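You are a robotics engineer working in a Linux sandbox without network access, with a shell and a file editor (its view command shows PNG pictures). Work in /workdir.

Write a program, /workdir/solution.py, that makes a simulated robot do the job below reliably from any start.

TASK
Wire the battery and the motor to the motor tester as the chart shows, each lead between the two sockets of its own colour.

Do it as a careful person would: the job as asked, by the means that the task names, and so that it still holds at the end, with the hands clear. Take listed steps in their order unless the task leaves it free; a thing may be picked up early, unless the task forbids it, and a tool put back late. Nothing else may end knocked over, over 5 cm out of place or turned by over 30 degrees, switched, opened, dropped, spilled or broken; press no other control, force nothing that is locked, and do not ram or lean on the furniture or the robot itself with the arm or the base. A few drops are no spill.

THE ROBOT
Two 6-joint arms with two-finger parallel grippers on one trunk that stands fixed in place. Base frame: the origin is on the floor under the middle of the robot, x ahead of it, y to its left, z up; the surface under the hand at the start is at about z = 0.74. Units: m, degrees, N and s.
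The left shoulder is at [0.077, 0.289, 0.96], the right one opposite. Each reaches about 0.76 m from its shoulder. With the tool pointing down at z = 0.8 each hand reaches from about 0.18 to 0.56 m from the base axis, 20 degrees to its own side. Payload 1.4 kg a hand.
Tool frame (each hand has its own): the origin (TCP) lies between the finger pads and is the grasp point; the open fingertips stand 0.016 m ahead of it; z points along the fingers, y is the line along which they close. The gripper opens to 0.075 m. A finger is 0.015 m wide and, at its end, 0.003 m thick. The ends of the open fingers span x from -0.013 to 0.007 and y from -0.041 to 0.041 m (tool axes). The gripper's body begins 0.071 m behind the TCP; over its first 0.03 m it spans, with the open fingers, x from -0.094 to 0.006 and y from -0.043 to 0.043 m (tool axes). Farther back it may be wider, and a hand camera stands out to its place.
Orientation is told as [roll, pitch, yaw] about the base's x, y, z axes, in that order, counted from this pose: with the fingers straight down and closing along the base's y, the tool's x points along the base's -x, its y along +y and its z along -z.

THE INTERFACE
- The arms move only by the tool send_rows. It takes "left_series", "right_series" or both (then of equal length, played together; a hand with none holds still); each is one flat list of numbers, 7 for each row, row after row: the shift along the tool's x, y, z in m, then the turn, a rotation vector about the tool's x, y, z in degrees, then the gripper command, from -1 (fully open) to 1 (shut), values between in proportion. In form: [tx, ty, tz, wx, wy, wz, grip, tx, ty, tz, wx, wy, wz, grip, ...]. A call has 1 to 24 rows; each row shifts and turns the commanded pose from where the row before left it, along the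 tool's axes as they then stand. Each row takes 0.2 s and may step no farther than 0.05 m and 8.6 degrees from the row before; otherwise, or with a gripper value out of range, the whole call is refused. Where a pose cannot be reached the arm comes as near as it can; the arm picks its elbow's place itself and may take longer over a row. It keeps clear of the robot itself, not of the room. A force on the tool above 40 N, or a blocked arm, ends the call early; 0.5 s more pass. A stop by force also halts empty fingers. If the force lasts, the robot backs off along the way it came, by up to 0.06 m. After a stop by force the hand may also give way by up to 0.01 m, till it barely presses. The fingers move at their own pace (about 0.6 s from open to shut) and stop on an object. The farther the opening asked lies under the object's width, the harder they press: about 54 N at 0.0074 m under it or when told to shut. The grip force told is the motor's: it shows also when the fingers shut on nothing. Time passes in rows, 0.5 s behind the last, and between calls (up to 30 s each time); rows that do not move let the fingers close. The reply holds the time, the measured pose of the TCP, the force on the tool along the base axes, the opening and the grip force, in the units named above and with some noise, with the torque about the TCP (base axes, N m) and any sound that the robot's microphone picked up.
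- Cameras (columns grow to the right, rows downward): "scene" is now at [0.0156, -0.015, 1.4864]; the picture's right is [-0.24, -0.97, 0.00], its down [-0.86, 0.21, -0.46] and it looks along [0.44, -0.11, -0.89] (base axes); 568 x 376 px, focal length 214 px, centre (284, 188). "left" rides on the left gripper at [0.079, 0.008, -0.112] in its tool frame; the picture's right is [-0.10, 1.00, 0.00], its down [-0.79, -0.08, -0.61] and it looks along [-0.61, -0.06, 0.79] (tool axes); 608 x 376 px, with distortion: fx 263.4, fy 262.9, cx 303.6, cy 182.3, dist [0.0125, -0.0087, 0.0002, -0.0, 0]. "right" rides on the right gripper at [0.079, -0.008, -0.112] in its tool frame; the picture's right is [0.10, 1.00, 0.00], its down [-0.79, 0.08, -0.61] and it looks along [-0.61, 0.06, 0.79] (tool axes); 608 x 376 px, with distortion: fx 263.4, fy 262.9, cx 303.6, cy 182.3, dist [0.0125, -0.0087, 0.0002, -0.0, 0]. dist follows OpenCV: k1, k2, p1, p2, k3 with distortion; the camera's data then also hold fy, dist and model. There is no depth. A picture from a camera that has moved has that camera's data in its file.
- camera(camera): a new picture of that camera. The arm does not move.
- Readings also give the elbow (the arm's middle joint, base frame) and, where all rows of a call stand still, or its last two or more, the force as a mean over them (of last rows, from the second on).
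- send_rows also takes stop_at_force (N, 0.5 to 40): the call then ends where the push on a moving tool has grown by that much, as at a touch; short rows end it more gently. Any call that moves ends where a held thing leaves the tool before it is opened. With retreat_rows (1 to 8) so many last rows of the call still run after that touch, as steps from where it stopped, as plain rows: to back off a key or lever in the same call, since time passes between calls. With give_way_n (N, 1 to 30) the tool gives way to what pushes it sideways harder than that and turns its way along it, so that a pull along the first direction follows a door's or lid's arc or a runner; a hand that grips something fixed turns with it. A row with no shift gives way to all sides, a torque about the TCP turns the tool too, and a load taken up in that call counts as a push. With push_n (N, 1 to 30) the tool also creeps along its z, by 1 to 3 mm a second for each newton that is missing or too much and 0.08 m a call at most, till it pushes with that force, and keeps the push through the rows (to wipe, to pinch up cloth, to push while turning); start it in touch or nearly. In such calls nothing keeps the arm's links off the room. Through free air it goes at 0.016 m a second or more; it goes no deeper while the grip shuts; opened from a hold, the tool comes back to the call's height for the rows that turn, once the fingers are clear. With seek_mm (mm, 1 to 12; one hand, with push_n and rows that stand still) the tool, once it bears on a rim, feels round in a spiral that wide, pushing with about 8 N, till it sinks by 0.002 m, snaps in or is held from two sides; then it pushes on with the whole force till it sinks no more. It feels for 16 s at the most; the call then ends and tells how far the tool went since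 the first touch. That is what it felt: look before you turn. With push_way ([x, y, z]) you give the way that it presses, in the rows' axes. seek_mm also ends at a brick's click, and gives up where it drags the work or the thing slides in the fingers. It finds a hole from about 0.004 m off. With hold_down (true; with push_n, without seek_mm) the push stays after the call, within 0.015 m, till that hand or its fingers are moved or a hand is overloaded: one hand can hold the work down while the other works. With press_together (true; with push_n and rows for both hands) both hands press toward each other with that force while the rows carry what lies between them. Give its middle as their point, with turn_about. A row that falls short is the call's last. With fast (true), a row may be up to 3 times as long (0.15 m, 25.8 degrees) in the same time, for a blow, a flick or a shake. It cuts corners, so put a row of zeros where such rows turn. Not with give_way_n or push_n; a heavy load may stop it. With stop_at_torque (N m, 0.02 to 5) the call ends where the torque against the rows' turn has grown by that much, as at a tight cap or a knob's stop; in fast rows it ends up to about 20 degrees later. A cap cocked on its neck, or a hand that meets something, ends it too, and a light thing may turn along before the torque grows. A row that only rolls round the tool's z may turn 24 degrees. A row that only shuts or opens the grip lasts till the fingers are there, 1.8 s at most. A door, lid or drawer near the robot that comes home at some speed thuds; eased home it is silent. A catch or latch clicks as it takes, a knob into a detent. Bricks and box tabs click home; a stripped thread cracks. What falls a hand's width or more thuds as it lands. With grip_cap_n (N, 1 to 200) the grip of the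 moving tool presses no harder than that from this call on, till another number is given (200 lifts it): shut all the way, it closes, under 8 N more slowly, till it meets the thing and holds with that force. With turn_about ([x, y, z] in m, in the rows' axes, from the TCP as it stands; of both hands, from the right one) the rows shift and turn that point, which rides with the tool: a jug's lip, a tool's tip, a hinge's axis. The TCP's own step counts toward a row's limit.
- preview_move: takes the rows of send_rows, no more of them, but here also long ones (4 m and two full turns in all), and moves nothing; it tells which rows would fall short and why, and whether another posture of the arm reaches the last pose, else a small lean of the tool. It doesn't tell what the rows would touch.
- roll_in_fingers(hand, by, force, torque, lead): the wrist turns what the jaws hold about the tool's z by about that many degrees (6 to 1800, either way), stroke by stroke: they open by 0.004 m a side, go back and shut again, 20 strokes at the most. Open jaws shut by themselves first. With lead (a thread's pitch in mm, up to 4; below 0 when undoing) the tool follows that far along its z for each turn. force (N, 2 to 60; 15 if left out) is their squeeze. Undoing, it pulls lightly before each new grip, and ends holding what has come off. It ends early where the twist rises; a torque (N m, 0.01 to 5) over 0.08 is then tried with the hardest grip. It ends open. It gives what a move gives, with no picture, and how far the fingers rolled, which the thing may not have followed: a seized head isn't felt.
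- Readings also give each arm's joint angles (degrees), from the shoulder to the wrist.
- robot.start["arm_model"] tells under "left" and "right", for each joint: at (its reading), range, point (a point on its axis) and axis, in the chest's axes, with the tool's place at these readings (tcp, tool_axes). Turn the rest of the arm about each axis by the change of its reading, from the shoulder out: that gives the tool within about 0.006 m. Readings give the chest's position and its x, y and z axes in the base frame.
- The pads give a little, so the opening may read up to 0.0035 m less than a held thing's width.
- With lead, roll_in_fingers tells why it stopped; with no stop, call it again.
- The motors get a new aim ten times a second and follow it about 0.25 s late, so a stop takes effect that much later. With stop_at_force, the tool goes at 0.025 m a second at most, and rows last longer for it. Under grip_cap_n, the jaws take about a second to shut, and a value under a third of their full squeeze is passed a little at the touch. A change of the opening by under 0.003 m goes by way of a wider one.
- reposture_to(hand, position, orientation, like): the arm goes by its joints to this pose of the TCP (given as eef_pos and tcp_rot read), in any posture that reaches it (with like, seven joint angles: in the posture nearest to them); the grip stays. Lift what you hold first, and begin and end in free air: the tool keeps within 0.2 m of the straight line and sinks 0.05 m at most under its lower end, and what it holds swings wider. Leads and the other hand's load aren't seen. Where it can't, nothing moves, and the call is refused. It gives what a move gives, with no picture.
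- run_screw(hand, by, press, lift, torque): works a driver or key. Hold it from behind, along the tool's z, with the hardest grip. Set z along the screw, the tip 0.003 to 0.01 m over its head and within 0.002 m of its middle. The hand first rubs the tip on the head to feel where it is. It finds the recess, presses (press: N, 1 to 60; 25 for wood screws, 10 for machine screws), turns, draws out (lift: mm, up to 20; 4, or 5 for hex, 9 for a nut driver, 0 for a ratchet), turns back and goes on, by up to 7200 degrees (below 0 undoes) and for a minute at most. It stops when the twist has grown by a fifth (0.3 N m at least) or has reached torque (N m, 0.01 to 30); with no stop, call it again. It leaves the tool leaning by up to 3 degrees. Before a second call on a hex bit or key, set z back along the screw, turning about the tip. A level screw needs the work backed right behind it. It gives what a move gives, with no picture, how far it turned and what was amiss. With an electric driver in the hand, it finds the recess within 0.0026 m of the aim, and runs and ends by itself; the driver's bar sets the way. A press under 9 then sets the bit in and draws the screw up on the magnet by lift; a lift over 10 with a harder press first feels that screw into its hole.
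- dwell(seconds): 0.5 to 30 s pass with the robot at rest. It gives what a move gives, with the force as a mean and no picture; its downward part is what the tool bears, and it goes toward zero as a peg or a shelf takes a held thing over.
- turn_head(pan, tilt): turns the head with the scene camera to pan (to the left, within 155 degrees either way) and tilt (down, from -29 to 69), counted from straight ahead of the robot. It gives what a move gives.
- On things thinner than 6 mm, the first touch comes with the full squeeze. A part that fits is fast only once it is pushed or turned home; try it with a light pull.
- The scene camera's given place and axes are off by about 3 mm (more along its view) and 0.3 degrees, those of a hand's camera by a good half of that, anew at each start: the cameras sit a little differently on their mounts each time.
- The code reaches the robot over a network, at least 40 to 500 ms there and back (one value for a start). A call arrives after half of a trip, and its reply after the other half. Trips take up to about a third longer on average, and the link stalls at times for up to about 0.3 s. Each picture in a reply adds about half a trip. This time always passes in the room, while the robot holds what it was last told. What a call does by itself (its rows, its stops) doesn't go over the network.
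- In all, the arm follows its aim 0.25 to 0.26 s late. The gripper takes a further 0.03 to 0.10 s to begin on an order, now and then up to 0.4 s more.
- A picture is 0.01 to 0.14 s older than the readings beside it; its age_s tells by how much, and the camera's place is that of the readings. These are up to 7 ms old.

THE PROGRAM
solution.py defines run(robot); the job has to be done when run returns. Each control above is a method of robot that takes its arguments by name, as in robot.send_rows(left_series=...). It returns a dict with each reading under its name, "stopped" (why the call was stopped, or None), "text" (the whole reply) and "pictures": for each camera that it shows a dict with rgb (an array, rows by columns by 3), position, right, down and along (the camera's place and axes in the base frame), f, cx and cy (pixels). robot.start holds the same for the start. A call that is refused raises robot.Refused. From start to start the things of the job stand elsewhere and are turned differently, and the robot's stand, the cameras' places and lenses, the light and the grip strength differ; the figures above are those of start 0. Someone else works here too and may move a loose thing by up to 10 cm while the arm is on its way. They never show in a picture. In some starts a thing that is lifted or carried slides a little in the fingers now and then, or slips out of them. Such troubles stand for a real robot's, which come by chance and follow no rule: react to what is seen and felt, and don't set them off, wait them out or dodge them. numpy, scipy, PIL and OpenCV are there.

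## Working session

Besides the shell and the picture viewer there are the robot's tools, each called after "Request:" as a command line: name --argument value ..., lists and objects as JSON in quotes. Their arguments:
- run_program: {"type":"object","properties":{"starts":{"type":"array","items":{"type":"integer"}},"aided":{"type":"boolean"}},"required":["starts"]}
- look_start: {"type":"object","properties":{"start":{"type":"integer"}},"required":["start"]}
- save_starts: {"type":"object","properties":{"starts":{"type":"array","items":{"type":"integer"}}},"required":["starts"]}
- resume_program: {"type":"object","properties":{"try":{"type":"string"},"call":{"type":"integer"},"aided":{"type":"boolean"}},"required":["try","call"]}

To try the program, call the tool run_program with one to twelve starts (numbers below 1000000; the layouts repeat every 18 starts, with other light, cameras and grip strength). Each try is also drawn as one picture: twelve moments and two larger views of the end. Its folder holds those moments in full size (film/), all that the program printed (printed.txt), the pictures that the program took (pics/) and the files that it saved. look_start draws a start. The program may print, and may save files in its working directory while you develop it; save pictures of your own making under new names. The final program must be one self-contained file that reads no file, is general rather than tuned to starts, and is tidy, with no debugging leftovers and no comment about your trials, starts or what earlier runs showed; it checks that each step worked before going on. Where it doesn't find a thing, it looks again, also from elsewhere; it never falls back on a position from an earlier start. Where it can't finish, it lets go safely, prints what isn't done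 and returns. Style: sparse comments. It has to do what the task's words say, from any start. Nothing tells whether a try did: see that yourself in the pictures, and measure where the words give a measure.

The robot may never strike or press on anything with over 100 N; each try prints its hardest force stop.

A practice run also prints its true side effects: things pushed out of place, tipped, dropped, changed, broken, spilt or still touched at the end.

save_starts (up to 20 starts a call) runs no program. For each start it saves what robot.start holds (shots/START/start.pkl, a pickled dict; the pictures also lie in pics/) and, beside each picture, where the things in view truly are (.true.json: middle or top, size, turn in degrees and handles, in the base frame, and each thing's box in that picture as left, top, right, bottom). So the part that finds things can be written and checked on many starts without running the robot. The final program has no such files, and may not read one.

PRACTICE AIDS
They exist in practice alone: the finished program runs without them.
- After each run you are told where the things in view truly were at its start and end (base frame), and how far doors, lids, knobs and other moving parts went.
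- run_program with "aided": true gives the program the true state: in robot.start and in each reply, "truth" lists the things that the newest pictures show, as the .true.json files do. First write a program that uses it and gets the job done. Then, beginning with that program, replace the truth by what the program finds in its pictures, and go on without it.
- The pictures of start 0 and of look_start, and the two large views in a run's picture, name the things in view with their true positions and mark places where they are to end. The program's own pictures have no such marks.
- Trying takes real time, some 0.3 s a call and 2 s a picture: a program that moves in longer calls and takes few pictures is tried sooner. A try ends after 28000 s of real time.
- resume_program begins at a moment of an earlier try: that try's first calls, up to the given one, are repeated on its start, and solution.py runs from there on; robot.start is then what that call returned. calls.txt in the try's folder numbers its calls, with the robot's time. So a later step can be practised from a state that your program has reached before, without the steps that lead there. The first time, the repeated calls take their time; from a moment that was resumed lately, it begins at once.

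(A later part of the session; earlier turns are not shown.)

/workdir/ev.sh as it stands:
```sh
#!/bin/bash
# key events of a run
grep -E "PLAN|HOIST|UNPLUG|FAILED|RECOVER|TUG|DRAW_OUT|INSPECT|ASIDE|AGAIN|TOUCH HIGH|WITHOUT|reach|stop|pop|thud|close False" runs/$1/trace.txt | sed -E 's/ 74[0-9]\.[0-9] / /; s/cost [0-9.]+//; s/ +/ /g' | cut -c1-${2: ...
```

Request:
run_program --starts '[26,28,31,24,33,21,39,42,44,46,49,51]' --aided true

```text
start 26: the program ran to its end; ended at 859 s after 517 calls; force stops 0; side effects: none; picture: runs/018_start26/film.png
truly, at the start (base frame, m): black lead middle [0.218, 0.256, 0.743]; black plug middle [0.311, 0.259, 0.746], turned -103.0 degrees; black plug middle [0.3, 0.213, 0.746], turned -103.0 degrees; orange lead middle [0.305, 0.136, 0.745]; orange plug middle [0.39, 0.165, 0.746], turned -85.0 degrees; orange plug middle [0.394, 0.117, 0.746], turned -85.0 degrees; red lead middle [0.235, 0.143, 0.743]; red plug middle [0.326, 0.16, 0.746], turned -95.0 degrees; red plug middle [0.322, 0.112, 0.746], turned -95.0 degrees; blue lead middle [0.25, 0.026, 0.743]; blue plug middle [0.34, 0.046, 0.746], turned -92.0 degrees; blue plug middle [0.338, -0.002, 0.746], turned -92.0 degrees; yellow lead middle [0.26, -0.108, 0.743]; yellow plug middle [0.346, -0.073, 0.746], turned -83.0 degrees; yellow plug middle [0.352, -0.12, 0.746], turned -83.0 degrees; brown card tray left inner wall middle [0.313, -0.286, 0.741], turned to 0.0 degrees (shut 90.0, open 0.0)
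truly, at the end (base frame, m): black lead middle [0.348, 0.154, 0.765]; black plug middle [0.431, 0.22, 0.77], turned -89.0 degrees; black plug middle [0.431, 0.094, 0.77], turned -90.0 degrees; orange lead middle [0.358, -0.076, 0.768]; orange plug middle [0.431, -0.143, 0.77], turned -90.0 degrees; orange plug middle [0.43, -0.002, 0.77], turned -89.0 degrees; red lead middle [0.357, 0.174, 0.762]; red plug middle [0.431, 0.122, 0.77], turned -90.0 degrees; red plug middle [0.431, 0.25, 0.77], turned -89.0 degrees; blue lead middle [0.35, -0.016, 0.755]; blue plug middle [0.431, 0.054, 0.77], turned -89.0 degrees; blue plug middle [0.43, -0.087, 0.77], turned -91.0 degrees; yellow lead middle [0.349, -0.045, 0.756]; yellow plug middle [0.431, 0.026, 0.77], turned -89.0 degrees; yellow plug middle [0.431, -0.115, 0.77], turned -90.0 degrees; brown card tray left front ear middle [0.224, -0.347, 0.741], turned to 0.0 degrees (shut 90.0, open 0.0)
truly, parts that move: brown card tray left inner wall turns from 90 (shut) to 0 (open) degrees: 0 at the start, 0 to 0 on the way, 0 at the end; brown card tray left outer wall turns from 90 (shut) to 0 (open) degrees: 0 at the start, 0 to 0 on the way, 0 at the end; brown card tray left front ear turns from 90 (shut) to 0 (open) degrees: 0 at the start, 0 to 0 on the way, 0 at the end
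END calls 517 pictures 106 filled 10 real 899 cpu 45

start 28: the program ran to its end; ended at 615 s after 391 calls; force stops 0; side effects: none; picture: runs/018_start28/film.png
truly, at the start (base frame, m): black lead middle [0.273, 0.119, 0.743]; black plug middle [0.363, 0.142, 0.746], turned -90.0 degrees; black plug middle [0.362, 0.094, 0.746], turned -90.0 degrees; orange lead middle [0.298, 0.001, 0.743]; orange plug middle [0.381, 0.042, 0.746], turned -78.0 degrees; orange plug middle [0.391, -0.005, 0.746], turned -79.0 degrees; red lead middle [0.241, -0.056, 0.743]; red plug middle [0.332, -0.038, 0.746], turned -93.0 degrees; red plug middle [0.327, -0.085, 0.746], turned -94.0 degrees; blue lead middle [0.265, -0.132, 0.743]; blue plug middle [0.358, -0.129, 0.746], turned -103.0 degrees; blue plug middle [0.347, -0.176, 0.746], turned -103.0 degrees; yellow lead middle [0.301, -0.216, 0.743]; yellow plug middle [0.388, -0.246, 0.746], turned -124.0 degrees; yellow plug middle [0.361, -0.286, 0.746], turned -124.0 degrees; brown card tray left inner wall middle [0.313, -0.436, 0.741], turned to 0.0 degrees (shut 90.0, open 0.0)
truly, at the end (base frame, m): black lead middle [0.362, 0.003, 0.758]; black plug middle [0.431, -0.056, 0.77], turned -90.0 degrees; black plug middle [0.431, 0.07, 0.77], turned -89.0 degrees; orange lead middle [0.361, -0.223, 0.766]; orange plug middle [0.431, -0.293, 0.77], turned -92.0 degrees; orange plug middle [0.43, -0.152, 0.77], turned -89.0 degrees; red lead middle [0.346, 0.035, 0.764]; red plug middle [0.431, 0.1, 0.77], turned -89.0 degrees; red plug middle [0.431, -0.028, 0.77], turned -90.0 degrees; blue lead middle [0.35, -0.165, 0.755]; blue plug middle [0.431, -0.096, 0.77], turned -89.0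 degrees; blue plug middle [0.431, -0.237, 0.77], turned -91.0 degrees; yellow lead middle [0.371, -0.188, 0.765]; yellow plug middle [0.431, -0.124, 0.77], turned -90.0 degrees; yellow plug middle [0.431, -0.265, 0.77], turned -91.0 degrees; brown card tray left inner wall middle [0.313, -0.436, 0.741], turned to 0.0 degrees (shut 90.0, open 0.0)
truly, parts that move: brown card tray left inner wall turns from 90 (shut) to 0 (open) degrees: 0 at the start, 0 to 0 on the way, 0 at the end
END calls 391 pictures 90 filled 10 real 704 cpu 41

start 31: the program ran to its end; ended at 984 s after 452 calls; force stops 0; side effects: none; picture: runs/018_start31/film.png
truly, at the start (base frame, m): black lead middle [0.266, 0.071, 0.744]; black plug middle [0.329, 0.137, 0.746], turned -59.0 degrees; black plug middle [0.355, 0.099, 0.746], turned -59.0 degrees; orange lead middle [0.258, 0.02, 0.744]; orange plug middle [0.351, 0.032, 0.746], turned -97.0 degrees; orange plug middle [0.343, -0.016, 0.746], turned -98.0 degrees; red lead middle [0.329, -0.109, 0.743]; red plug middle [0.415, -0.074, 0.746], turned -83.0 degrees; red plug middle [0.421, -0.122, 0.746], turned -83.0 degrees; blue lead middle [0.301, -0.193, 0.743]; blue plug middle [0.39, -0.168, 0.746], turned -89.0 degrees; blue plug middle [0.391, -0.216, 0.746], turned -89.0 degrees; yellow lead middle [0.233, -0.308, 0.743]; yellow plug middle [0.301, -0.244, 0.746], turned -62.0 degrees; yellow plug middle [0.324, -0.286, 0.746], turned -62.0 degrees; brown card tray left inner wall middle [0.363, -0.436, 0.741], turned to 0.0 degrees (shut 90.0, open 0.0)
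truly, at the end (base frame, m): black lead middle [0.415, -0.002, 0.756]; black plug middle [0.481, -0.056, 0.77], turned -91.0 degrees; black plug middle [0.481, 0.07, 0.77], turned -89.0 degrees; orange lead middle [0.415, -0.203, 0.768]; orange plug middle [0.481, -0.293, 0.77], turned -91.0 degrees; orange plug middle [0.48, -0.152, 0.77], turned -90.0 degrees; red lead middle [0.403, 0.025, 0.754]; red plug middle [0.481, 0.1, 0.77], turned -88.0 degrees; red plug middle [0.481, -0.028, 0.77], turned -90.0 degrees; blue lead middle [0.4, -0.164, 0.778]; blue plug middle [0.48, -0.096, 0.77], turned -89.0 degrees; blue plug middle [0.481, -0.237, 0.77], turned -91.0 degrees; yellow lead middle [0.413, -0.174, 0.777]; yellow plug middle [0.481, -0.265, 0.77], turned -91.0 degrees; yellow plug middle [0.481, -0.124, 0.77], turned -90.0 degrees; brown card tray left inner wall middle [0.363, -0.436, 0.741], turned to 0.0 degrees (shut 90.0, open 0.0)
truly, parts that move: brown card tray left inner wall turns from 90 (shut) to 0 (open) degrees: 0 at the start, 0 to 0 on the way, 0 at the end
END calls 452 pictures 100 filled 10 real 1105 cpu 45

start 24: the program ran to its end; ended at 736 s after 464 calls; force stops 0; side effects: none; picture: runs/018_start24/film.png
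truly, at the start (base frame, m): black lead middle [0.385, 0.33, 0.743]; black plug middle [0.471, 0.297, 0.746], turned -126.0 degrees; black plug middle [0.443, 0.258, 0.746], turned -126.0 degrees; orange lead middle [0.402, 0.123, 0.743]; orange plug middle [0.473, 0.177, 0.746], turned -62.0 degrees; orange plug middle [0.496, 0.135, 0.746], turned -62.0 degrees; red lead middle [0.315, 0.084, 0.743]; red plug middle [0.407, 0.079, 0.746], turned -108.0 degrees; red plug middle [0.392, 0.033, 0.746], turned -108.0 degrees; blue lead middle [0.406, -0.029, 0.743]; blue plug middle [0.485, 0.029, 0.746], turned -66.0 degrees; blue plug middle [0.491, -0.018, 0.746], turned -63.0 degrees; yellow lead middle [0.399, -0.142, 0.746]; yellow plug middle [0.483, -0.111, 0.746], turned 121.0 degrees; yellow plug middle [0.48, -0.135, 0.748], turned 82.0 degrees; brown card tray front wall middle [0.323, -0.47, 0.741], turned to 0.0 degrees (shut 90.0, open 0.0)
truly, at the end (base frame, m): black lead middle [0.465, 0.166, 0.76]; black plug middle [0.53, 0.095, 0.77], turned -92.0 degrees; black plug middle [0.53, 0.22, 0.77], turned -90.0 degrees; orange lead middle [0.459, -0.074, 0.763]; orange plug middle [0.531, -0.143, 0.77], turned -90.0 degrees; orange plug middle [0.531, -0.002, 0.77], turned -89.0 degrees; red lead middle [0.468, 0.182, 0.763]; red plug middle [0.53, 0.25, 0.77], turned -88.0 degrees; red plug middle [0.531, 0.122, 0.77], turned -91.0 degrees; blue lead middle [0.45, -0.016, 0.755]; blue plug middle [0.531, 0.054, 0.77], turned -89.0 degrees; blue plug middle [0.531, -0.087, 0.77], turned -90.0 degrees; yellow lead middle [0.459, -0.045, 0.772]; yellow plug middle [0.531, 0.026, 0.77], turned 91.0 degrees; yellow plug middle [0.531, -0.115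, 0.77], turned 90.0 degrees; brown card tray left front ear middle [0.324, -0.347, 0.741], turned to 0.0 degrees (shut 90.0, open 0.0)
truly, parts that move: brown card tray front wall turns from 90 (shut) to 0 (open) degrees: 0 at the start, 0 to 0 on the way, 0 at the end; brown card tray left front ear turns from 90 (shut) to 0 (open) degrees: 0 at the start, 0 to 0 on the way, 0 at the end; brown card tray left inner wall turns from 90 (shut) to 0 (open) degrees: 0 at the start, 0 to 0 on the way, 0 at the end
END calls 464 pictures 101 filled 10 real 824 cpu 49

start 33: the program ran to its end; ended at 932 s after 576 calls; force stops 0; side effects: none; picture: runs/018_start33/film.png
truly, at the start (base frame, m): black lead middle [0.274, 0.194, 0.743]; black plug middle [0.34, 0.259, 0.746], turned -59.0 degrees; black plug middle [0.363, 0.219, 0.746], turned -59.0 degrees; orange lead middle [0.352, 0.18, 0.744]; orange plug middle [0.44, 0.191, 0.746], turned -96.0 degrees; orange plug middle [0.441, 0.177, 0.746], turned -79.0 degrees; red lead middle [0.352, 0.028, 0.749]; red plug middle [0.433, 0.072, 0.746], turned -77.0 degrees; red plug middle [0.443, 0.025, 0.746], turned -77.0 degrees; blue lead middle [0.241, 0.042, 0.743]; blue plug middle [0.332, 0.058, 0.746], turned -95.0 degrees; blue plug middle [0.328, 0.011, 0.746], turned -95.0 degrees; yellow lead middle [0.246, -0.036, 0.743]; yellow plug middle [0.339, -0.04, 0.746], turned -107.0 degrees; yellow plug middle [0.324, -0.086, 0.746], turned -107.0 degrees; brown card tray left inner wall middle [0.363, -0.286, 0.741], turned to 0.0 degrees (shut 90.0, open 0.0)
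truly, at the end (base frame, m): black lead middle [0.397, 0.158, 0.756]; black plug middle [0.481, 0.22, 0.77], turned -89.0 degrees; black plug middle [0.481, 0.094, 0.77], turned -91.0 degrees; orange lead middle [0.412, -0.074, 0.765]; orange plug middle [0.481, -0.143, 0.77], turned -90.0 degrees; orange plug middle [0.481, -0.002, 0.77], turned -89.0 degrees; red lead middle [0.41, 0.188, 0.767]; red plug middle [0.481, 0.122, 0.77], turned -90.0 degrees; red plug middle [0.481, 0.25, 0.77], turned -89.0 degrees; blue lead middle [0.404, -0.025, 0.76]; blue plug middle [0.481, -0.087, 0.77], turned -90.0 degrees; blue plug middle [0.481, 0.054, 0.77], turned -89.0 degrees; yellow lead middle [0.402, -0.04, 0.759]; yellow plug middle [0.48, 0.026, 0.77], turned -90.0 degrees; yellow plug middle [0.48, -0.115, 0.77], turned -91.0 degrees; brown card tray left front ear middle [0.274, -0.347, 0.741], turned to 0.0 degrees (shut 90.0, open 0.0)
truly, parts that move: brown card tray left inner wall turns from 90 (shut) to 0 (open) degrees: 0 at the start, 0 to 0 on the way, 0 at the end; brown card tray left front ear turns from 90 (shut) to 0 (open) degrees: 0 at the start, 0 to 0 on the way, 0 at the end
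END calls 576 pictures 131 filled 10 real 1061 cpu 57

start 21: the program ran to its end; ended at 958 s after 516 calls; force stops 0; side effects: none; picture: runs/018_start21/film.png
truly, at the start (base frame, m): black lead middle [0.219, 0.197, 0.743]; black plug middle [0.311, 0.205, 0.746], turned -100.0 degrees; black plug middle [0.303, 0.158, 0.746], turned -100.0 degrees; orange lead middle [0.33, 0.082, 0.743]; orange plug middle [0.418, 0.112, 0.746], turned -86.0 degrees; orange plug middle [0.422, 0.064, 0.746], turned -86.0 degrees; red lead middle [0.271, -0.02, 0.743]; red plug middle [0.339, 0.046, 0.746], turned -59.0 degrees; red plug middle [0.36, 0.0, 0.746], turned -60.0 degrees; blue lead middle [0.352, -0.009, 0.743]; blue plug middle [0.445, -0.01, 0.746], turned -106.0 degrees; blue plug middle [0.432, -0.056, 0.746], turned -105.0 degrees; yellow lead middle [0.334, -0.092, 0.743]; yellow plug middle [0.422, -0.121, 0.746], turned -124.0 degrees; yellow plug middle [0.396, -0.162, 0.746], turned -124.0 degrees; brown card tray left inner wall middle [0.363, -0.336, 0.741], turned to 0.0 degrees (shut 90.0, open 0.0)
truly, at the end (base frame, m): black lead middle [0.41, 0.103, 0.764]; black plug middle [0.481, 0.044, 0.77], turned -90.0 degrees; black plug middle [0.481, 0.17, 0.77], turned -89.0 degrees; orange lead middle [0.43, -0.123, 0.758]; orange plug middle [0.481, -0.193, 0.77], turned -91.0 degrees; orange plug middle [0.481, -0.052, 0.77], turned -89.0 degrees; red lead middle [0.398, 0.132, 0.758]; red plug middle [0.481, 0.2, 0.77], turned -90.0 degrees; red plug middle [0.481, 0.072, 0.77], turned -90.0 degrees; blue lead middle [0.398, -0.067, 0.763]; blue plug middle [0.481, 0.004, 0.77], turned -90.0 degrees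; blue plug middle [0.481, -0.137, 0.77], turned -91.0 degrees; yellow lead middle [0.445, -0.066, 0.774]; yellow plug middle [0.481, -0.024, 0.77], turned -90.0 degrees; yellow plug middle [0.481, -0.165, 0.77], turned -91.0 degrees; brown card tray left front ear middle [0.274, -0.397, 0.741], turned to 0.0 degrees (shut 90.0, open 0.0)
truly, parts that move: brown card tray left inner wall turns from 90 (shut) to 0 (open) degrees: 0 at the start, 0 to 0 on the way, 0 at the end; brown card tray left front ear turns from 90 (shut) to 0 (open) degrees: 0 at the start, 0 to 0 on the way, 0 at the end
END calls 516 pictures 120 filled 10 real 1077 cpu 46

start 39: the program ran to its end; ended at 711 s after 451 calls; force stops 0; side effects: none; picture: runs/018_start39/film.png
truly, at the start (base frame, m): black lead middle [0.219, 0.197, 0.743]; black plug middle [0.311, 0.205, 0.746], turned -100.0 degrees; black plug middle [0.303, 0.158, 0.746], turned -100.0 degrees; orange lead middle [0.33, 0.082, 0.743]; orange plug middle [0.418, 0.112, 0.746], turned -86.0 degrees; orange plug middle [0.422, 0.064, 0.746], turned -86.0 degrees; red lead middle [0.271, -0.02, 0.743]; red plug middle [0.339, 0.046, 0.746], turned -59.0 degrees; red plug middle [0.36, 0.0, 0.746], turned -60.0 degrees; blue lead middle [0.352, -0.009, 0.743]; blue plug middle [0.445, -0.01, 0.746], turned -106.0 degrees; blue plug middle [0.432, -0.056, 0.746], turned -105.0 degrees; yellow lead middle [0.334, -0.092, 0.743]; yellow plug middle [0.422, -0.121, 0.746], turned -124.0 degrees; yellow plug middle [0.396, -0.162, 0.746], turned -124.0 degrees; brown card tray left inner wall middle [0.363, -0.336, 0.741], turned to 0.0 degrees (shut 90.0, open 0.0)
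truly, at the end (base frame, m): black lead middle [0.409, 0.103, 0.764]; black plug middle [0.481, 0.044, 0.77], turned -90.0 degrees; black plug middle [0.481, 0.17, 0.77], turned -89.0 degrees; orange lead middle [0.413, -0.125, 0.76]; orange plug middle [0.481, -0.193, 0.77], turned -90.0 degrees; orange plug middle [0.481, -0.052, 0.77], turned -89.0 degrees; red lead middle [0.398, 0.134, 0.757]; red plug middle [0.481, 0.2, 0.77], turned -89.0 degrees; red plug middle [0.481, 0.072, 0.77], turned -90.0 degrees; blue lead middle [0.399, -0.067, 0.76]; blue plug middle [0.481, 0.004, 0.77], turned -90.0 degrees; blue plug middle [0.481, -0.137, 0.77], turned -90.0 degrees; yellow lead middle [0.399, -0.098, 0.755]; yellow plug middle [0.48, -0.024, 0.77], turned -89.0 degrees; yellow plug middle [0.481, -0.165, 0.77], turned -90.0 degrees; brown card tray left front ear middle [0.274, -0.397, 0.741], turned to 0.0 degrees (shut 90.0, open 0.0)
truly, parts that move: brown card tray left inner wall turns from 90 (shut) to 0 (open) degrees: 0 at the start, 0 to 0 on the way, 0 at the end; brown card tray left front ear turns from 90 (shut) to 0 (open) degrees: 0 at the start, 0 to 0 on the way, 0 at the end
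END calls 451 pictures 107 filled 10 real 786 cpu 46

start 42: the program ran to its end; ended at 1707 s after 1040 calls; force stops 0; side effects: none; picture: runs/018_start42/film.png
truly, at the start (base frame, m): black lead middle [0.385, 0.33, 0.743]; black plug middle [0.471, 0.297, 0.746], turned -126.0 degrees; black plug middle [0.443, 0.258, 0.746], turned -126.0 degrees; orange lead middle [0.402, 0.123, 0.743]; orange plug middle [0.473, 0.177, 0.746], turned -62.0 degrees; orange plug middle [0.496, 0.135, 0.746], turned -62.0 degrees; red lead middle [0.315, 0.084, 0.743]; red plug middle [0.407, 0.079, 0.746], turned -108.0 degrees; red plug middle [0.392, 0.033, 0.746], turned -108.0 degrees; blue lead middle [0.406, -0.029, 0.743]; blue plug middle [0.485, 0.029, 0.746], turned -66.0 degrees; blue plug middle [0.491, -0.018, 0.746], turned -63.0 degrees; yellow lead middle [0.399, -0.142, 0.746]; yellow plug middle [0.483, -0.111, 0.746], turned 121.0 degrees; yellow plug middle [0.48, -0.135, 0.748], turned 82.0 degrees; brown card tray front wall middle [0.323, -0.47, 0.741], turned to 0.0 degrees (shut 90.0, open 0.0)
truly, at the end (base frame, m): black lead middle [0.385, 0.33, 0.743]; black plug middle [0.471, 0.297, 0.746], turned -126.0 degrees; black plug middle [0.443, 0.258, 0.746], turned -126.0 degrees; orange lead middle [0.463, 0.041, 0.759]; orange plug middle [0.425, -0.04, 0.752], turned -26.0 degrees; orange plug middle [0.53, -0.002, 0.77], turned 89.0 degrees; red lead middle [0.483, 0.149, 0.767]; red plug middle [0.531, 0.122, 0.77], turned -91.0 degrees; red plug middle [0.53, 0.25, 0.77], turned -89.0 degrees; blue lead middle [0.429, -0.004, 0.754]; blue plug middle [0.467, 0.073, 0.756], turned -42.0 degrees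; blue plug middle [0.455, 0.069, 0.746], turned -42.0 degrees; yellow lead middle [0.453, -0.046, 0.76]; yellow plug middle [0.531, 0.026, 0.77], turned 90.0 degrees; yellow plug middle [0.531, -0.115, 0.77], turned 19.0 degrees; brown card tray left front ear middle [0.324, -0.347, 0.741], turned to 0.0 degrees (shut 90.0, open 0.0)
truly, parts that move: brown card tray front wall turns from 90 (shut) to 0 (open) degrees: 0 at the start, 0 to 0 on the way, 0 at the end; brown card tray left front ear turns from 90 (shut) to 0 (open) degrees: 0 at the start, 0 to 0 on the way, 0 at the end; brown card tray left wall top turns from 90 (shut) to 0 (open) degrees: 0 at the start, 0 to 0 on the way, 0 at the end; brown card tray left inner wall turns from 90 (shut) to 0 (open) degrees: 0 at the start, 0 to 0 on the way, 0 at the end; brown card tray left outer wall turns from 90 (shut) to 0 (open) degrees: 0 at the start, 0 to 0 on the way, 0 at the end
Not done: the black lead is not plugged into the battery.
Not done: the black lead is not plugged into the tester.
Not done: the blue lead is not plugged into the tester.
Not done: the blue lead is not plugged into the motor.
Not sure: 1 of the plugs in the sockets did not snap in.
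END calls 1040 pictures 287 filled 6 real 1948 cpu 162

start 44: the program ran to its end; ended at 711 s after 471 calls; force stops 0; side effects: none; picture: runs/018_start44/film.png
truly, at the start (base frame, m): black lead middle [0.218, 0.256, 0.743]; black plug middle [0.31, 0.259, 0.746], turned -103.0 degrees; black plug middle [0.3, 0.213, 0.746], turned -103.0 degrees; orange lead middle [0.305, 0.137, 0.745]; orange plug middle [0.39, 0.165, 0.746], turned -85.0 degrees; orange plug middle [0.394, 0.118, 0.746], turned -85.0 degrees; red lead middle [0.235, 0.143, 0.743]; red plug middle [0.326, 0.16, 0.746], turned -95.0 degrees; red plug middle [0.322, 0.112, 0.746], turned -95.0 degrees; blue lead middle [0.25, 0.026, 0.743]; blue plug middle [0.34, 0.046, 0.746], turned -92.0 degrees; blue plug middle [0.338, -0.002, 0.746], turned -92.0 degrees; yellow lead middle [0.26, -0.108, 0.743]; yellow plug middle [0.346, -0.073, 0.746], turned -83.0 degrees; yellow plug middle [0.352, -0.12, 0.746], turned -83.0 degrees; brown card tray left inner wall middle [0.313, -0.286, 0.741], turned to 0.0 degrees (shut 90.0, open 0.0)
truly, at the end (base frame, m): black lead middle [0.346, 0.156, 0.759]; black plug middle [0.43, 0.22, 0.77], turned -89.0 degrees; black plug middle [0.431, 0.094, 0.77], turned -90.0 degrees; orange lead middle [0.356, -0.076, 0.761]; orange plug middle [0.431, -0.143, 0.77], turned -90.0 degrees; orange plug middle [0.431, -0.002, 0.77], turned -89.0 degrees; red lead middle [0.359, 0.184, 0.765]; red plug middle [0.431, 0.122, 0.77], turned -90.0 degrees; red plug middle [0.43, 0.25, 0.77], turned -89.0 degrees; blue lead middle [0.35, -0.016, 0.755]; blue plug middle [0.431, 0.054, 0.77], turned -89.0 degrees; blue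 plug middle [0.431, -0.087, 0.77], turned -91.0 degrees; yellow lead middle [0.348, -0.044, 0.759]; yellow plug middle [0.431, 0.026, 0.77], turned -90.0 degrees; yellow plug middle [0.431, -0.115, 0.77], turned -90.0 degrees; brown card tray left front ear middle [0.224, -0.347, 0.741], turned to 0.0 degrees (shut 90.0, open 0.0)
truly, parts that move: brown card tray left inner wall turns from 90 (shut) to 0 (open) degrees: 0 at the start, 0 to 0 on the way, 0 at the end; brown card tray left front ear turns from 90 (shut) to 0 (open) degrees: 0 at the start, 0 to 0 on the way, 0 at the end
END calls 471 pictures 102 filled 10 real 800 cpu 47

start 46: the program ran to its end; ended at 707 s after 433 calls; force stops 0; side effects: none; picture: runs/018_start46/film.png
truly, at the start (base frame, m): black lead middle [0.273, 0.119, 0.743]; black plug middle [0.363, 0.142, 0.746], turned -90.0 degrees; black plug middle [0.362, 0.094, 0.746], turned -90.0 degrees; orange lead middle [0.298, 0.001, 0.743]; orange plug middle [0.381, 0.042, 0.746], turned -78.0 degrees; orange plug middle [0.391, -0.005, 0.746], turned -79.0 degrees; red lead middle [0.241, -0.056, 0.743]; red plug middle [0.332, -0.038, 0.746], turned -93.0 degrees; red plug middle [0.327, -0.085, 0.746], turned -94.0 degrees; blue lead middle [0.265, -0.132, 0.743]; blue plug middle [0.358, -0.129, 0.746], turned -103.0 degrees; blue plug middle [0.347, -0.176, 0.746], turned -103.0 degrees; yellow lead middle [0.301, -0.216, 0.743]; yellow plug middle [0.388, -0.246, 0.746], turned -124.0 degrees; yellow plug middle [0.361, -0.286, 0.746], turned -124.0 degrees; brown card tray left inner wall middle [0.313, -0.436, 0.741], turned to 0.0 degrees (shut 90.0, open 0.0)
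truly, at the end (base frame, m): black lead middle [0.362, 0.003, 0.758]; black plug middle [0.43, -0.056, 0.77], turned -90.0 degrees; black plug middle [0.431, 0.07, 0.77], turned -89.0 degrees; orange lead middle [0.362, -0.223, 0.765]; orange plug middle [0.431, -0.293, 0.77], turned -90.0 degrees; orange plug middle [0.431, -0.152, 0.77], turned -89.0 degrees; red lead middle [0.346, 0.035, 0.765]; red plug middle [0.431, 0.1, 0.77], turned -89.0 degrees; red plug middle [0.431, -0.028, 0.77], turned -90.0 degrees; blue lead middle [0.351, -0.163, 0.754]; blue plug middle [0.431, -0.096, 0.77], turned -89.0 degrees; blue plug middle [0.43, -0.237, 0.77], turned -90.0 degrees; yellow lead middle [0.373, -0.187, 0.766]; yellow plug middle [0.431, -0.124, 0.77], turned -89.0 degrees; yellow plug middle [0.431, -0.265, 0.77], turned -91.0 degrees; brown card tray left inner wall middle [0.313, -0.436, 0.741], turned to 0.0 degrees (shut 90.0, open 0.0)
truly, parts that move: brown card tray left inner wall turns from 90 (shut) to 0 (open) degrees: 0 at the start, 0 to 0 on the way, 0 at the end
END calls 433 pictures 96 filled 10 real 777 cpu 42

start 49: the program ran to its end; ended at 739 s after 448 calls; force stops 0; side effects: none; picture: runs/018_start49/film.png
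truly, at the start (base frame, m): black lead middle [0.266, 0.071, 0.744]; black plug middle [0.329, 0.137, 0.746], turned -59.0 degrees; black plug middle [0.355, 0.099, 0.746], turned -59.0 degrees; orange lead middle [0.258, 0.02, 0.744]; orange plug middle [0.351, 0.032, 0.746], turned -97.0 degrees; orange plug middle [0.343, -0.016, 0.746], turned -98.0 degrees; red lead middle [0.329, -0.109, 0.743]; red plug middle [0.415, -0.074, 0.746], turned -83.0 degrees; red plug middle [0.421, -0.122, 0.746], turned -83.0 degrees; blue lead middle [0.301, -0.193, 0.743]; blue plug middle [0.39, -0.168, 0.746], turned -89.0 degrees; blue plug middle [0.391, -0.216, 0.746], turned -89.0 degrees; yellow lead middle [0.233, -0.308, 0.743]; yellow plug middle [0.301, -0.244, 0.746], turned -62.0 degrees; yellow plug middle [0.324, -0.286, 0.746], turned -62.0 degrees; brown card tray left inner wall middle [0.363, -0.436, 0.741], turned to 0.0 degrees (shut 90.0, open 0.0)
truly, at the end (base frame, m): black lead middle [0.417, -0.008, 0.758]; black plug middle [0.48, -0.056, 0.77], turned -91.0 degrees; black plug middle [0.481, 0.07, 0.77], turned -89.0 degrees; orange lead middle [0.414, -0.204, 0.763]; orange plug middle [0.481, -0.293, 0.77], turned -90.0 degrees; orange plug middle [0.48, -0.152, 0.77], turned -90.0 degrees; red lead middle [0.409, 0.039, 0.762]; red plug middle [0.481, -0.028, 0.77], turned -91.0 degrees; red plug middle [0.481, 0.1, 0.77], turned -88.0 degrees; blue lead middle [0.398, -0.166, 0.765]; blue plug middle [0.481, -0.096, 0.77], turned -89.0 degrees; blue plug middle [0.481, -0.237, 0.77], turned -91.0 degrees; yellow lead middle [0.41, -0.195, 0.767]; yellow plug middle [0.481, -0.265, 0.77], turned -90.0 degrees; yellow plug middle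 [0.48, -0.124, 0.77], turned -89.0 degrees; brown card tray left inner wall middle [0.363, -0.436, 0.741], turned to 0.0 degrees (shut 90.0, open 0.0)
truly, parts that move: brown card tray left inner wall turns from 90 (shut) to 0 (open) degrees: 0 at the start, 0 to 0 on the way, 0 at the end; brown card tray left front ear turns from 90 (shut) to 0 (open) degrees: 0 at the start, 0 to 0 on the way, 0 at the end
END calls 448 pictures 98 filled 10 real 870 cpu 43

start 51: the program ran to its end; ended at 928 s after 518 calls; force stops 0; side effects: none; picture: runs/018_start51/film.png
truly, at the start (base frame, m): black lead middle [0.274, 0.194, 0.743]; black plug middle [0.34, 0.259, 0.746], turned -59.0 degrees; black plug middle [0.363, 0.219, 0.746], turned -59.0 degrees; orange lead middle [0.352, 0.18, 0.744]; orange plug middle [0.44, 0.191, 0.746], turned -96.0 degrees; orange plug middle [0.441, 0.177, 0.746], turned -79.0 degrees; red lead middle [0.352, 0.028, 0.749]; red plug middle [0.433, 0.072, 0.746], turned -77.0 degrees; red plug middle [0.443, 0.025, 0.746], turned -77.0 degrees; blue lead middle [0.241, 0.042, 0.743]; blue plug middle [0.332, 0.058, 0.746], turned -95.0 degrees; blue plug middle [0.328, 0.011, 0.746], turned -95.0 degrees; yellow lead middle [0.246, -0.036, 0.743]; yellow plug middle [0.339, -0.04, 0.746], turned -107.0 degrees; yellow plug middle [0.324, -0.086, 0.746], turned -107.0 degrees; brown card tray left inner wall middle [0.363, -0.286, 0.741], turned to 0.0 degrees (shut 90.0, open 0.0)
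truly, at the end (base frame, m): black lead middle [0.416, 0.128, 0.772]; black plug middle [0.481, 0.22, 0.77], turned -89.0 degrees; black plug middle [0.48, 0.094, 0.77], turned -89.0 degrees; orange lead middle [0.407, -0.063, 0.759]; orange plug middle [0.48, -0.143, 0.77], turned 86.0 degrees; orange plug middle [0.481, -0.002, 0.77], turned -90.0 degrees; red lead middle [0.418, 0.196, 0.768]; red plug middle [0.48, 0.122, 0.77], turned -91.0 degrees; red plug middle [0.48, 0.25, 0.77], turned -89.0 degrees; blue lead middle [0.406, -0.019, 0.763]; blue plug middle [0.481, -0.087, 0.77], turned -90.0 degrees; blue plug middle [0.481, 0.054, 0.77], turned -89.0 degrees; yellow lead middle [0.402, -0.048, 0.758]; yellow plug middle [0.481, 0.026, 0.77], turned -90.0 degrees; yellow plug middle [0.481, -0.115, 0.77], turned -90.0 degrees; brown card tray left front ear middle [0.274, -0.347, 0.741], turned to 0.0 degrees (shut 90.0, open 0.0)
truly, parts that move: brown card tray left inner wall turns from 90 (shut) to 0 (open) degrees: 0 at the start, 0 to 0 on the way, 0 at the end; brown card tray left front ear turns from 90 (shut) to 0 (open) degrees: 0 at the start, 0 to 0 on the way, 0 at the end
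END calls 518 pictures 113 filled 10 real 1070 cpu 55
```

```bash
cd /workdir && ./ev.sh 018_start42 170 | head -150
```

```text
#25 p10 t=36 PLAN left orange (500 138 y27 p13.5) lean 26 tester ora[473 177 746 y28 t90] ora[496 135 746 y28 t90]
 #40 p14 PLUG_IN FAILED ('tester', 'orange') ora[473 164 746 y52 t90] ora[502 7 771 y-7 t95]
 #40 p14 ASIDE orange
#51 p15 t=81 PLAN left orange (459 -5 y-9 p11.2) lean 20 tester ora[460 136 746 y35 t90] ora[458 -4 746 y-15 t89]
 #85 p27 PLUG_IN FAILED ('tester', 'orange') ora[461 136 746 y37 t90] ora[478 16 768 y-7 t96]
 #85 p27 ASIDE orange
#95 p28 t=146 PLAN left red (398 71 y-10 p-0.0) lean 20 tester red[407 78 746 y-18 t90] red[392 33 746 y-18 t90]
 #103 p30 TOUCH HIGH 5.1
#168 p51 t=261 PLAN left red (396 21 y-65 p0.0) lean 20 battery red[531 122 770 y0 t91] red[403 16 746 y-67 t90]
 #176 p53 TOUCH HIGH 6.1
#201 p58 t=322 PLAN left orange (440 111 y-81 p12.2) lean 20 tester ora[471 142 746 y138 t90] ora[445 113 746 y93 t89]
 #226 p67 PLUG_IN FAILED ('tester', 'orange') ora[320 109 746 y20 t90] ora[479 3 763 y179 t91]
 #226 p67 ASIDE orange
#236 p68 t=376 PLAN right yellow (484 -111 y36 p0.1) lean 26 tester yel[483 -111 746 y211 t87] yel[480 -135 748 y172 t95]
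 #264 p74 AGAIN ('tester', 'yellow') 9.7 1
#278 p76 t=451 PLAN right yellow (456 -65 y-61 p0.4) lean 20 motor yel[531 26 770 y180 t89] yel[453 -62 746 y118 t90]
#308 p83 t=499 PLAN left orange (441 -14 y-68 p0.2) lean 20 tester ora[317 149 746 y-3 t90] ora[439 -10 746 y111 t90]
#367 p100 t=590 RECOVER orange ora[322 154 746 y-13 t90] ora[530 -2 770 y179 t91]
#369 p101 t=595 RECOVER orange ora[322 154 746 y-13 t90] ora[530 -2 770 y179 t91]
#371 p102 t=600 PLAN right orange (320 148 y169 p0.6) lean 8 None RELAY (453 -159 746.0 y0 p0.0) ora[322 154 746 y-13 t90] ora[530 -2 770 y179 t91]
#396 p106 t=654 PLAN right orange (447 -119 y-62 p-0.6) lean 20 motor ora[438 -113 752 y-78 t106] ora[530 0 770 y173 t90]
 #411 p110 PLUG_IN FAILED ('motor', 'orange') ora[490 -126 773 y-4 t93] ora[530 0 770 y174 t90]
 #411 p110 ASIDE orange
 #415 p110 BRING FAILED w 11.2
#423 p111 t=700 PLAN right orange (456 -118 y-49 p-0.2) lean 20 motor ora[451 -115 746 y-52 t91] ora[530 0 770 y173 t90]
 #456 p120 AGAIN ('motor', 'orange') 11.0 1
 #460 p121 close False h 25.6 w 20.4
 #464 p122 close False h 25.5 w 20.3
 #464 p122 IN WITHOUT SNAP ('motor', 'orange') ora[526 -141 770 y-4 t90] ora[530 0 770 y173 t90]
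#470 p123 t=778 INSPECT 6
 #506 p139 AGAIN ('motor', 'orange') 14.5 1
 #510 p140 close False h 22.9 w 14.4
 #514 p141 close False h 23.2 w 14.3
 #523 p142 AGAIN ('tester', 'yellow') 11.5 1
 #543 p144 AGAIN ('tester', 'orange') 12.4 1
 #563 p146 AGAIN ('battery', 'red') 14.5 1
 #583 p148 AGAIN ('motor', 'yellow') 14.3 1
 #603 p150 AGAIN ('tester', 'red') 15.5 1
#617 p151 t=1002 PLAN left blue (476 27 y16 p0.2) lean 20 tester blu[475 30 746 y15 t90] blu[495 -24 746 y11 t90]
 #623 p153 PICK FAILED h 18.5 blu[475 30 746 y15 t90] blu[495 -24 746 y11 t90]
#623 p153 t=1009 PLAN left black (444 257 y-40 p-0.5) lean 20 battery bla[471 297 746 y-36 t90] bla[443 258 746 y-36 t90]
 #627 p154 PICK FAILED h 46.8 bla[471 297 746 y-36 t90] bla[443 258 746 y-36 t90]
#627 p154 t=1015 RECOVER black bla[471 297 746 y-36 t90] bla[443 258 746 y-36 t90]
#630 p155 t=1018 PLAN left blue (505 -23 y13 p-0.7) lean 20 tester blu[475 30 746 y15 t90] blu[495 -24 746 y11 t90]
 #633 p156 PICK FAILED h 42.9 blu[475 30 746 y15 t90] blu[495 -24 746 y11 t90]
#633 p156 t=1023 PLAN left blue (497 -27 y11 p-0.5) lean 20 tester blu[475 30 746 y15 t90] blu[495 -24 746 y11 t90]
 #639 p158 PICK FAILED h 20.3 blu[475 30 746 y15 t90] blu[495 -24 746 y11 t90]
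#639 p158 t=1030 RECOVER black 
#642 p159 TUG black bla[471 297 746 y-36 t90] bla[443 258 746 y-36 t90]
#642 p159 t=1033 RECOVER blue blu[475 30 746 y15 t90] blu[495 -24 746 y11 t90]
#644 p160 TUG blue blu[475 30 746 y15 t90] blu[495 -24 746 y11 t90]
#644 p160 t=1037 PLAN left blue (497 -27 y11 p-0.6) lean 20 tester blu[475 30 746 y15 t90] blu[495 -24 746 y11 t90]
 #660 p164 PLUG_IN FAILED ('tester', 'blue') blu[485 65 746 y24 t90] blu[484 55 768 y2 t89]
 #660 p164 ASIDE blue
#671 p165 t=1079 RECOVER black bla[471 297 746 y-36 t90] bla[443 258 746 y-36 t90]
#673 p166 t=1083 RECOVER black bla[471 297 746 y-36 t90] bla[443 258 746 y-36 t90]
#675 p167 TUG black bla[471 297 746 y-36 t90] bla[443 258 746 y-36 t90]
#675 p167 t=1087 RECOVER blue blu[476 81 746 y42 t90] blu[445 80 746 y49 t89]
#677 p168 t=1090 PLAN right blue (478 78 y42 p0.1) lean 20 motor blu[476 81 746 y42 t90] blu[445 80 746 y49 t89]
 #686 p170 TOUCH HIGH 10.7
 #686 p170 PICK FAILED h 10.7 blu[475 81 746 y43 t90] blu[447 80 746 y48 t90]
#686 p170 t=1106 PLAN right blue (446 77 y49 p0.6) lean 20 motor blu[475 81 746 y43 t90] blu[447 80 746 y48 t90]
 #690 p171 PICK FAILED h 46.9 blu[475 81 746 y43 t90] blu[449 79 746 y49 t90]
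#690 p171 t=1110 PLAN right blue (477 79 y43 p-0.8) lean 20 motor blu[475 81 746 y43 t90] blu[449 79 746 y49 t90]
 #699 p173 TOUCH HIGH 4.7
 #705 p174 close False h -0.7 w 13.7
 #708 p174 PICK FAILED h 12.9 blu[479 75 746 y42 t90] blu[451 79 746 y46 t90]
#711 p175 t=1142 PLAN left black (442 256 y-36 p0.2) lean 20 battery bla[471 297 746 y-36 t90] bla[443 258 746 y-36 t90]
 #715 p176 PICK FAILED h 45.5 bla[471 297 746 y-36 t90] bla[443 258 746 y-36 t90]
#715 p176 t=1150 RECOVER blue blu[479 75 746 y42 t90] blu[452 78 746 y47 t90]
#718 p177 TUG blue blu[479 75 746 y42 t90] blu[452 78 746 y47 t90]
#718 p177 t=1154 RECOVER black bla[471 297 746 y-36 t90] bla[443 258 746 y-36 t90]
#720 p178 t=1156 PLAN left blue (481 72 y40 p7.3) lean 20 tester blu[479 75 746 y42 t90] blu[452 78 746 y47 t90]
 #728 p180 TOUCH HIGH 7.1
 #728 p180 PICK FAILED h 7.1 blu[480 72 746 y46 t88] blu[453 76 747 y52 t86]
#731 p181 t=1173 RECOVER black bla[471 297 746 y-36 t90] bla[443 258 746 y-36 t90]
#733 p182 TUG black bla[471 297 746 y-36 t90] bla[443 258 746 y-36 t90]
#733 p182 t=1176 RECOVER blue blu[479 72 746 y45 t90] blu[451 77 746 y50 t90]
#735 p183 TUG blue blu[479 72 746 y45 t90] blu[451 77 746 y50 t90]
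#735 p183 t=1179 RECOVER black bla[471 297 746 y-36 t90] bla[443 258 746 y-36 t90]
#738 p184 t=1186 RECOVER black bla[471 297 746 y-36 t90] bla[443 258 746 y-36 t90]
#741 p185 TUG black bla[471 297 746 y-36 t90] bla[443 258 746 y-36 t90]
#741 p185 t=1192 RECOVER blue blu[479 72 746 y45 t90] blu[451 77 746 y50 t90]
#743 p186 t=1195 RECOVER blue blu[479 72 746 y45 t90] blu[451 77 746 y50 t90]
#745 p187 t=1199 PLAN left blue (480 69 y45 p0.0) lean 20 tester blu[479 72 746 y45 t90] blu[451 77 746 y50 t90]
 #757 left ['stopped in row 3 (left hand): the held thing left the tool; the commanded pose is now the measured one'] [0.0, 0.8, 0.3]
 #757 p190 BRING FAILED w 0.0
 #757 p190 ASIDE blue
#762 p191 t=1223 RECOVER black bla[471 297 746 y-36 t90] bla[443 258 746 y-36 t90]
#764 p192 t=1226 RECOVER black bla[471 297 746 y-36 t90] bla[443 258 746 y-36 t90]
#766 p193 TUG black bla[471 297 746 y-36 t90] bla[443 258 746 y-36 t90]
#766 p193 t=1230 RECOVER blue blu[468 73 756 y48 t98] blu[454 69 746 y45 t90]
#769 p194 t=1236 RECOVER blue blu[468 73 756 y48 t98] blu[454 69 746 y45 t90]
#772 p195 TUG blue blu[468 73 756 y48 t98] blu[454 69 746 y45 t90]
#772 p195 t=1243 RECOVER black bla[471 297 746 y-36 t90] bla[443 258 746 y-36 t90]
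#774 p196 t=1247 RECOVER black 
#777 p197 TUG black 
#777 p197 t=1253 PLAN left blue (476 84 y58 p2.6) lean 20 tester blu[468 73 756 y48 t98] blu[454 69 746 y45 t90]
 #786 p199 TOUCH HIGH 11.6
 #786 p199 PICK FAILED h 11.6 blu[468 73 756 y48 t98] blu[454 69 746 y45 t90]
#786 p199 t=1268 RECOVER blue blu[468 73 756 y48 t98] blu[454 69 746 y45 t90]
#789 p200 TUG blue blu[468 73 756 y48 t98] blu[454 69 746 y45 t90]
#789 p200 t=1273 RECOVER black 
#791 p201 t=1276 RECOVER black bla[471 297 746 y-36 t90] bla[443 258 746 y-36 t90]
#793 p202 TUG black bla[471 297 746 y-36 t90] bla[443 258 746 y-36 t90]
#793 p202 t=1280 RECOVER blue blu[468 73 756 y48 t98] blu[454 69 746 y45 t90]
#795 p203 TUG blue blu[468 73 756 y48 t98] blu[454 69 746 y45 t90]
#795 p203 t=1283 RECOVER black bla[471 297 746 y-36 t90] bla[443 258 746 y-36 t90]
#797 p204 t=1288 RECOVER blue blu[468 73 756 y48 t98] blu[454 69 746 y45 t90]
#799 p205 t=1291 RECOVER black 
#801 p206 TUG black bla[471 297 746 y-36 t90] bla[443 258 746 y-36 t90]
#801 p206 t=1294 RECOVER blue blu[468 73 756 y48 t98] blu[454 69 746 y45 t90]
#804 p207 t=1300 PLAN left blue (476 84 y58 p-0.7) lean 20 tester blu[468 73 756 y48 t98] blu[454 69 746 y45 t90]
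 #813 p209 TOUCH HIGH 11.3
 #813 p209 PICK FAILED h 11.3 blu[468 73 756 y48 t98] blu[454 69 746 y45 t90]
#813 p209 t=1316 PLAN left blue (473 76 y57 p0.1) lean 20 tester blu[468 73 756 y48 t98] blu[454 69 746 y45 t90]
 #822 p211 TOUCH HIGH 11.0
 #822 p211 PICK FAILED h 11.0 blu[468 73 756 y48 t98] blu[454 69 746 y46 t89]
#822 p211 t=1327 RECOVER blue blu[468 73 756 y48 t98] blu[454 69 746 y46 t89]
#825 p212 TUG blue blu[468 73 756 y48 t98] blu[454 69 746 y45 t90]
#825 p212 t=1332 RECOVER black 
#827 p213 t=1336 RECOVER black bla[471 297 746 y-36 t90] bla[443 258 746 y-36 t90]
#829 p214 TUG black bla[471 297 746 y-36 t90] bla[443 258 746 y-36 t90]
#829 p214 t=1340 PLAN left blue (477 53 y47 p-0.1) lean 20 tester blu[468 73 756 y48 t98] blu[454 69 746 y45 t90]
 #832 p215 PICK FAILED h 47.4 blu[468 73 756 y48 t98] blu[454 69 746 y45 t90]
#832 p215 t=1344 PLAN left blue (476 79 y56 p-0.4) lean 20 tester blu[468 73 756 y48 t98] blu[454 69 746 y45 t90]
 #841 p217 TOUCH HIGH 9.7
 #841 p217 PICK FAILED h 9.7 blu[470 72 754 y50 t95] blu[455 69 746 y45 t90]
#841 p217 t=1358 RECOVER blue blu[470 72 754 y50 t95] blu[455 69 746 y45 t90]
#844 p218 TUG blue blu[469 73 755 y48 t98] blu[455 69 746 y46 t90]
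#844 p218 t=1361 RECOVER black bla[471 297 746 y-36 t90] bla[443 258 746 y-36 t90]
#846 p219 t=1366 RECOVER black 
#848 p220 TUG black bla[471 297 746 y-36 t90] bla[443 258 746 y-36 t90]
#848 p220 t=1371 PLAN left blue (470 70 y48 p-0.3) lean 20 tester blu[469 73 755 y48 t98] blu[455 69 746 y46 t90]
 #856 p222 TOUCH HIGH 9.4
 #856 p222 PICK FAILED h 9.4 blu[468 73 756 y47 t98] blu[455 69 746 y46 t90]
#856 p222 t=1384 RECOVER blue blu[468 73 756 y47 t98] blu[455 69 746 y46 t90]
#859 p223 TUG blue blu[469 73 756 y48 t98] blu[455 69 746 y46 t90]
#859 p223 t=1390 RECOVER black bla[443 258 746 y-36 t90]
#861 p224 t=1392 PLAN left blue (476 77 y55 p-0.5) lean 20 tester blu[469 73 756 y48 t98] blu[455 69 746 y46 t90]
 #869 p226 TOUCH HIGH 9.3
 #869 p226 PICK FAILED h 9.3 blu[468 73 756 y48 t97] blu[455 69 746 y47 t90]
#869 p226 t=1409 RECOVER black bla[471 297 746 y-36 t90] bla[443 258 746 y-36 t90]
#872 p227 TUG black bla[471 297 746 y-36 t90] bla[443 258 746 y-36 t90]
#872 p227 t=1412 RECOVER blue blu[468 73 756 y48 t98] blu[455 69 746 y47 t90]
#874 p228 TUG blue blu[468 73 756 y48 t98] blu[455 69 746 y47 t90]
#874 p228 t=1415 RECOVER black bla[471 297 746 y-36 t90] bla[443 258 746 y-36 t90]
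#876 p229 t=1419 RECOVER black bla[471 297 746 y-36 t90] bla[443 258 746 y-36 t90]
#878 p230 TUG black bla[471 297 746 y-36 t90] bla[443 258 746 y-36 t90]
#878 p230 t=1423 RECOVER blue blu[468 73 756 y48 t98] blu[455 69 746 y47 t90]
```

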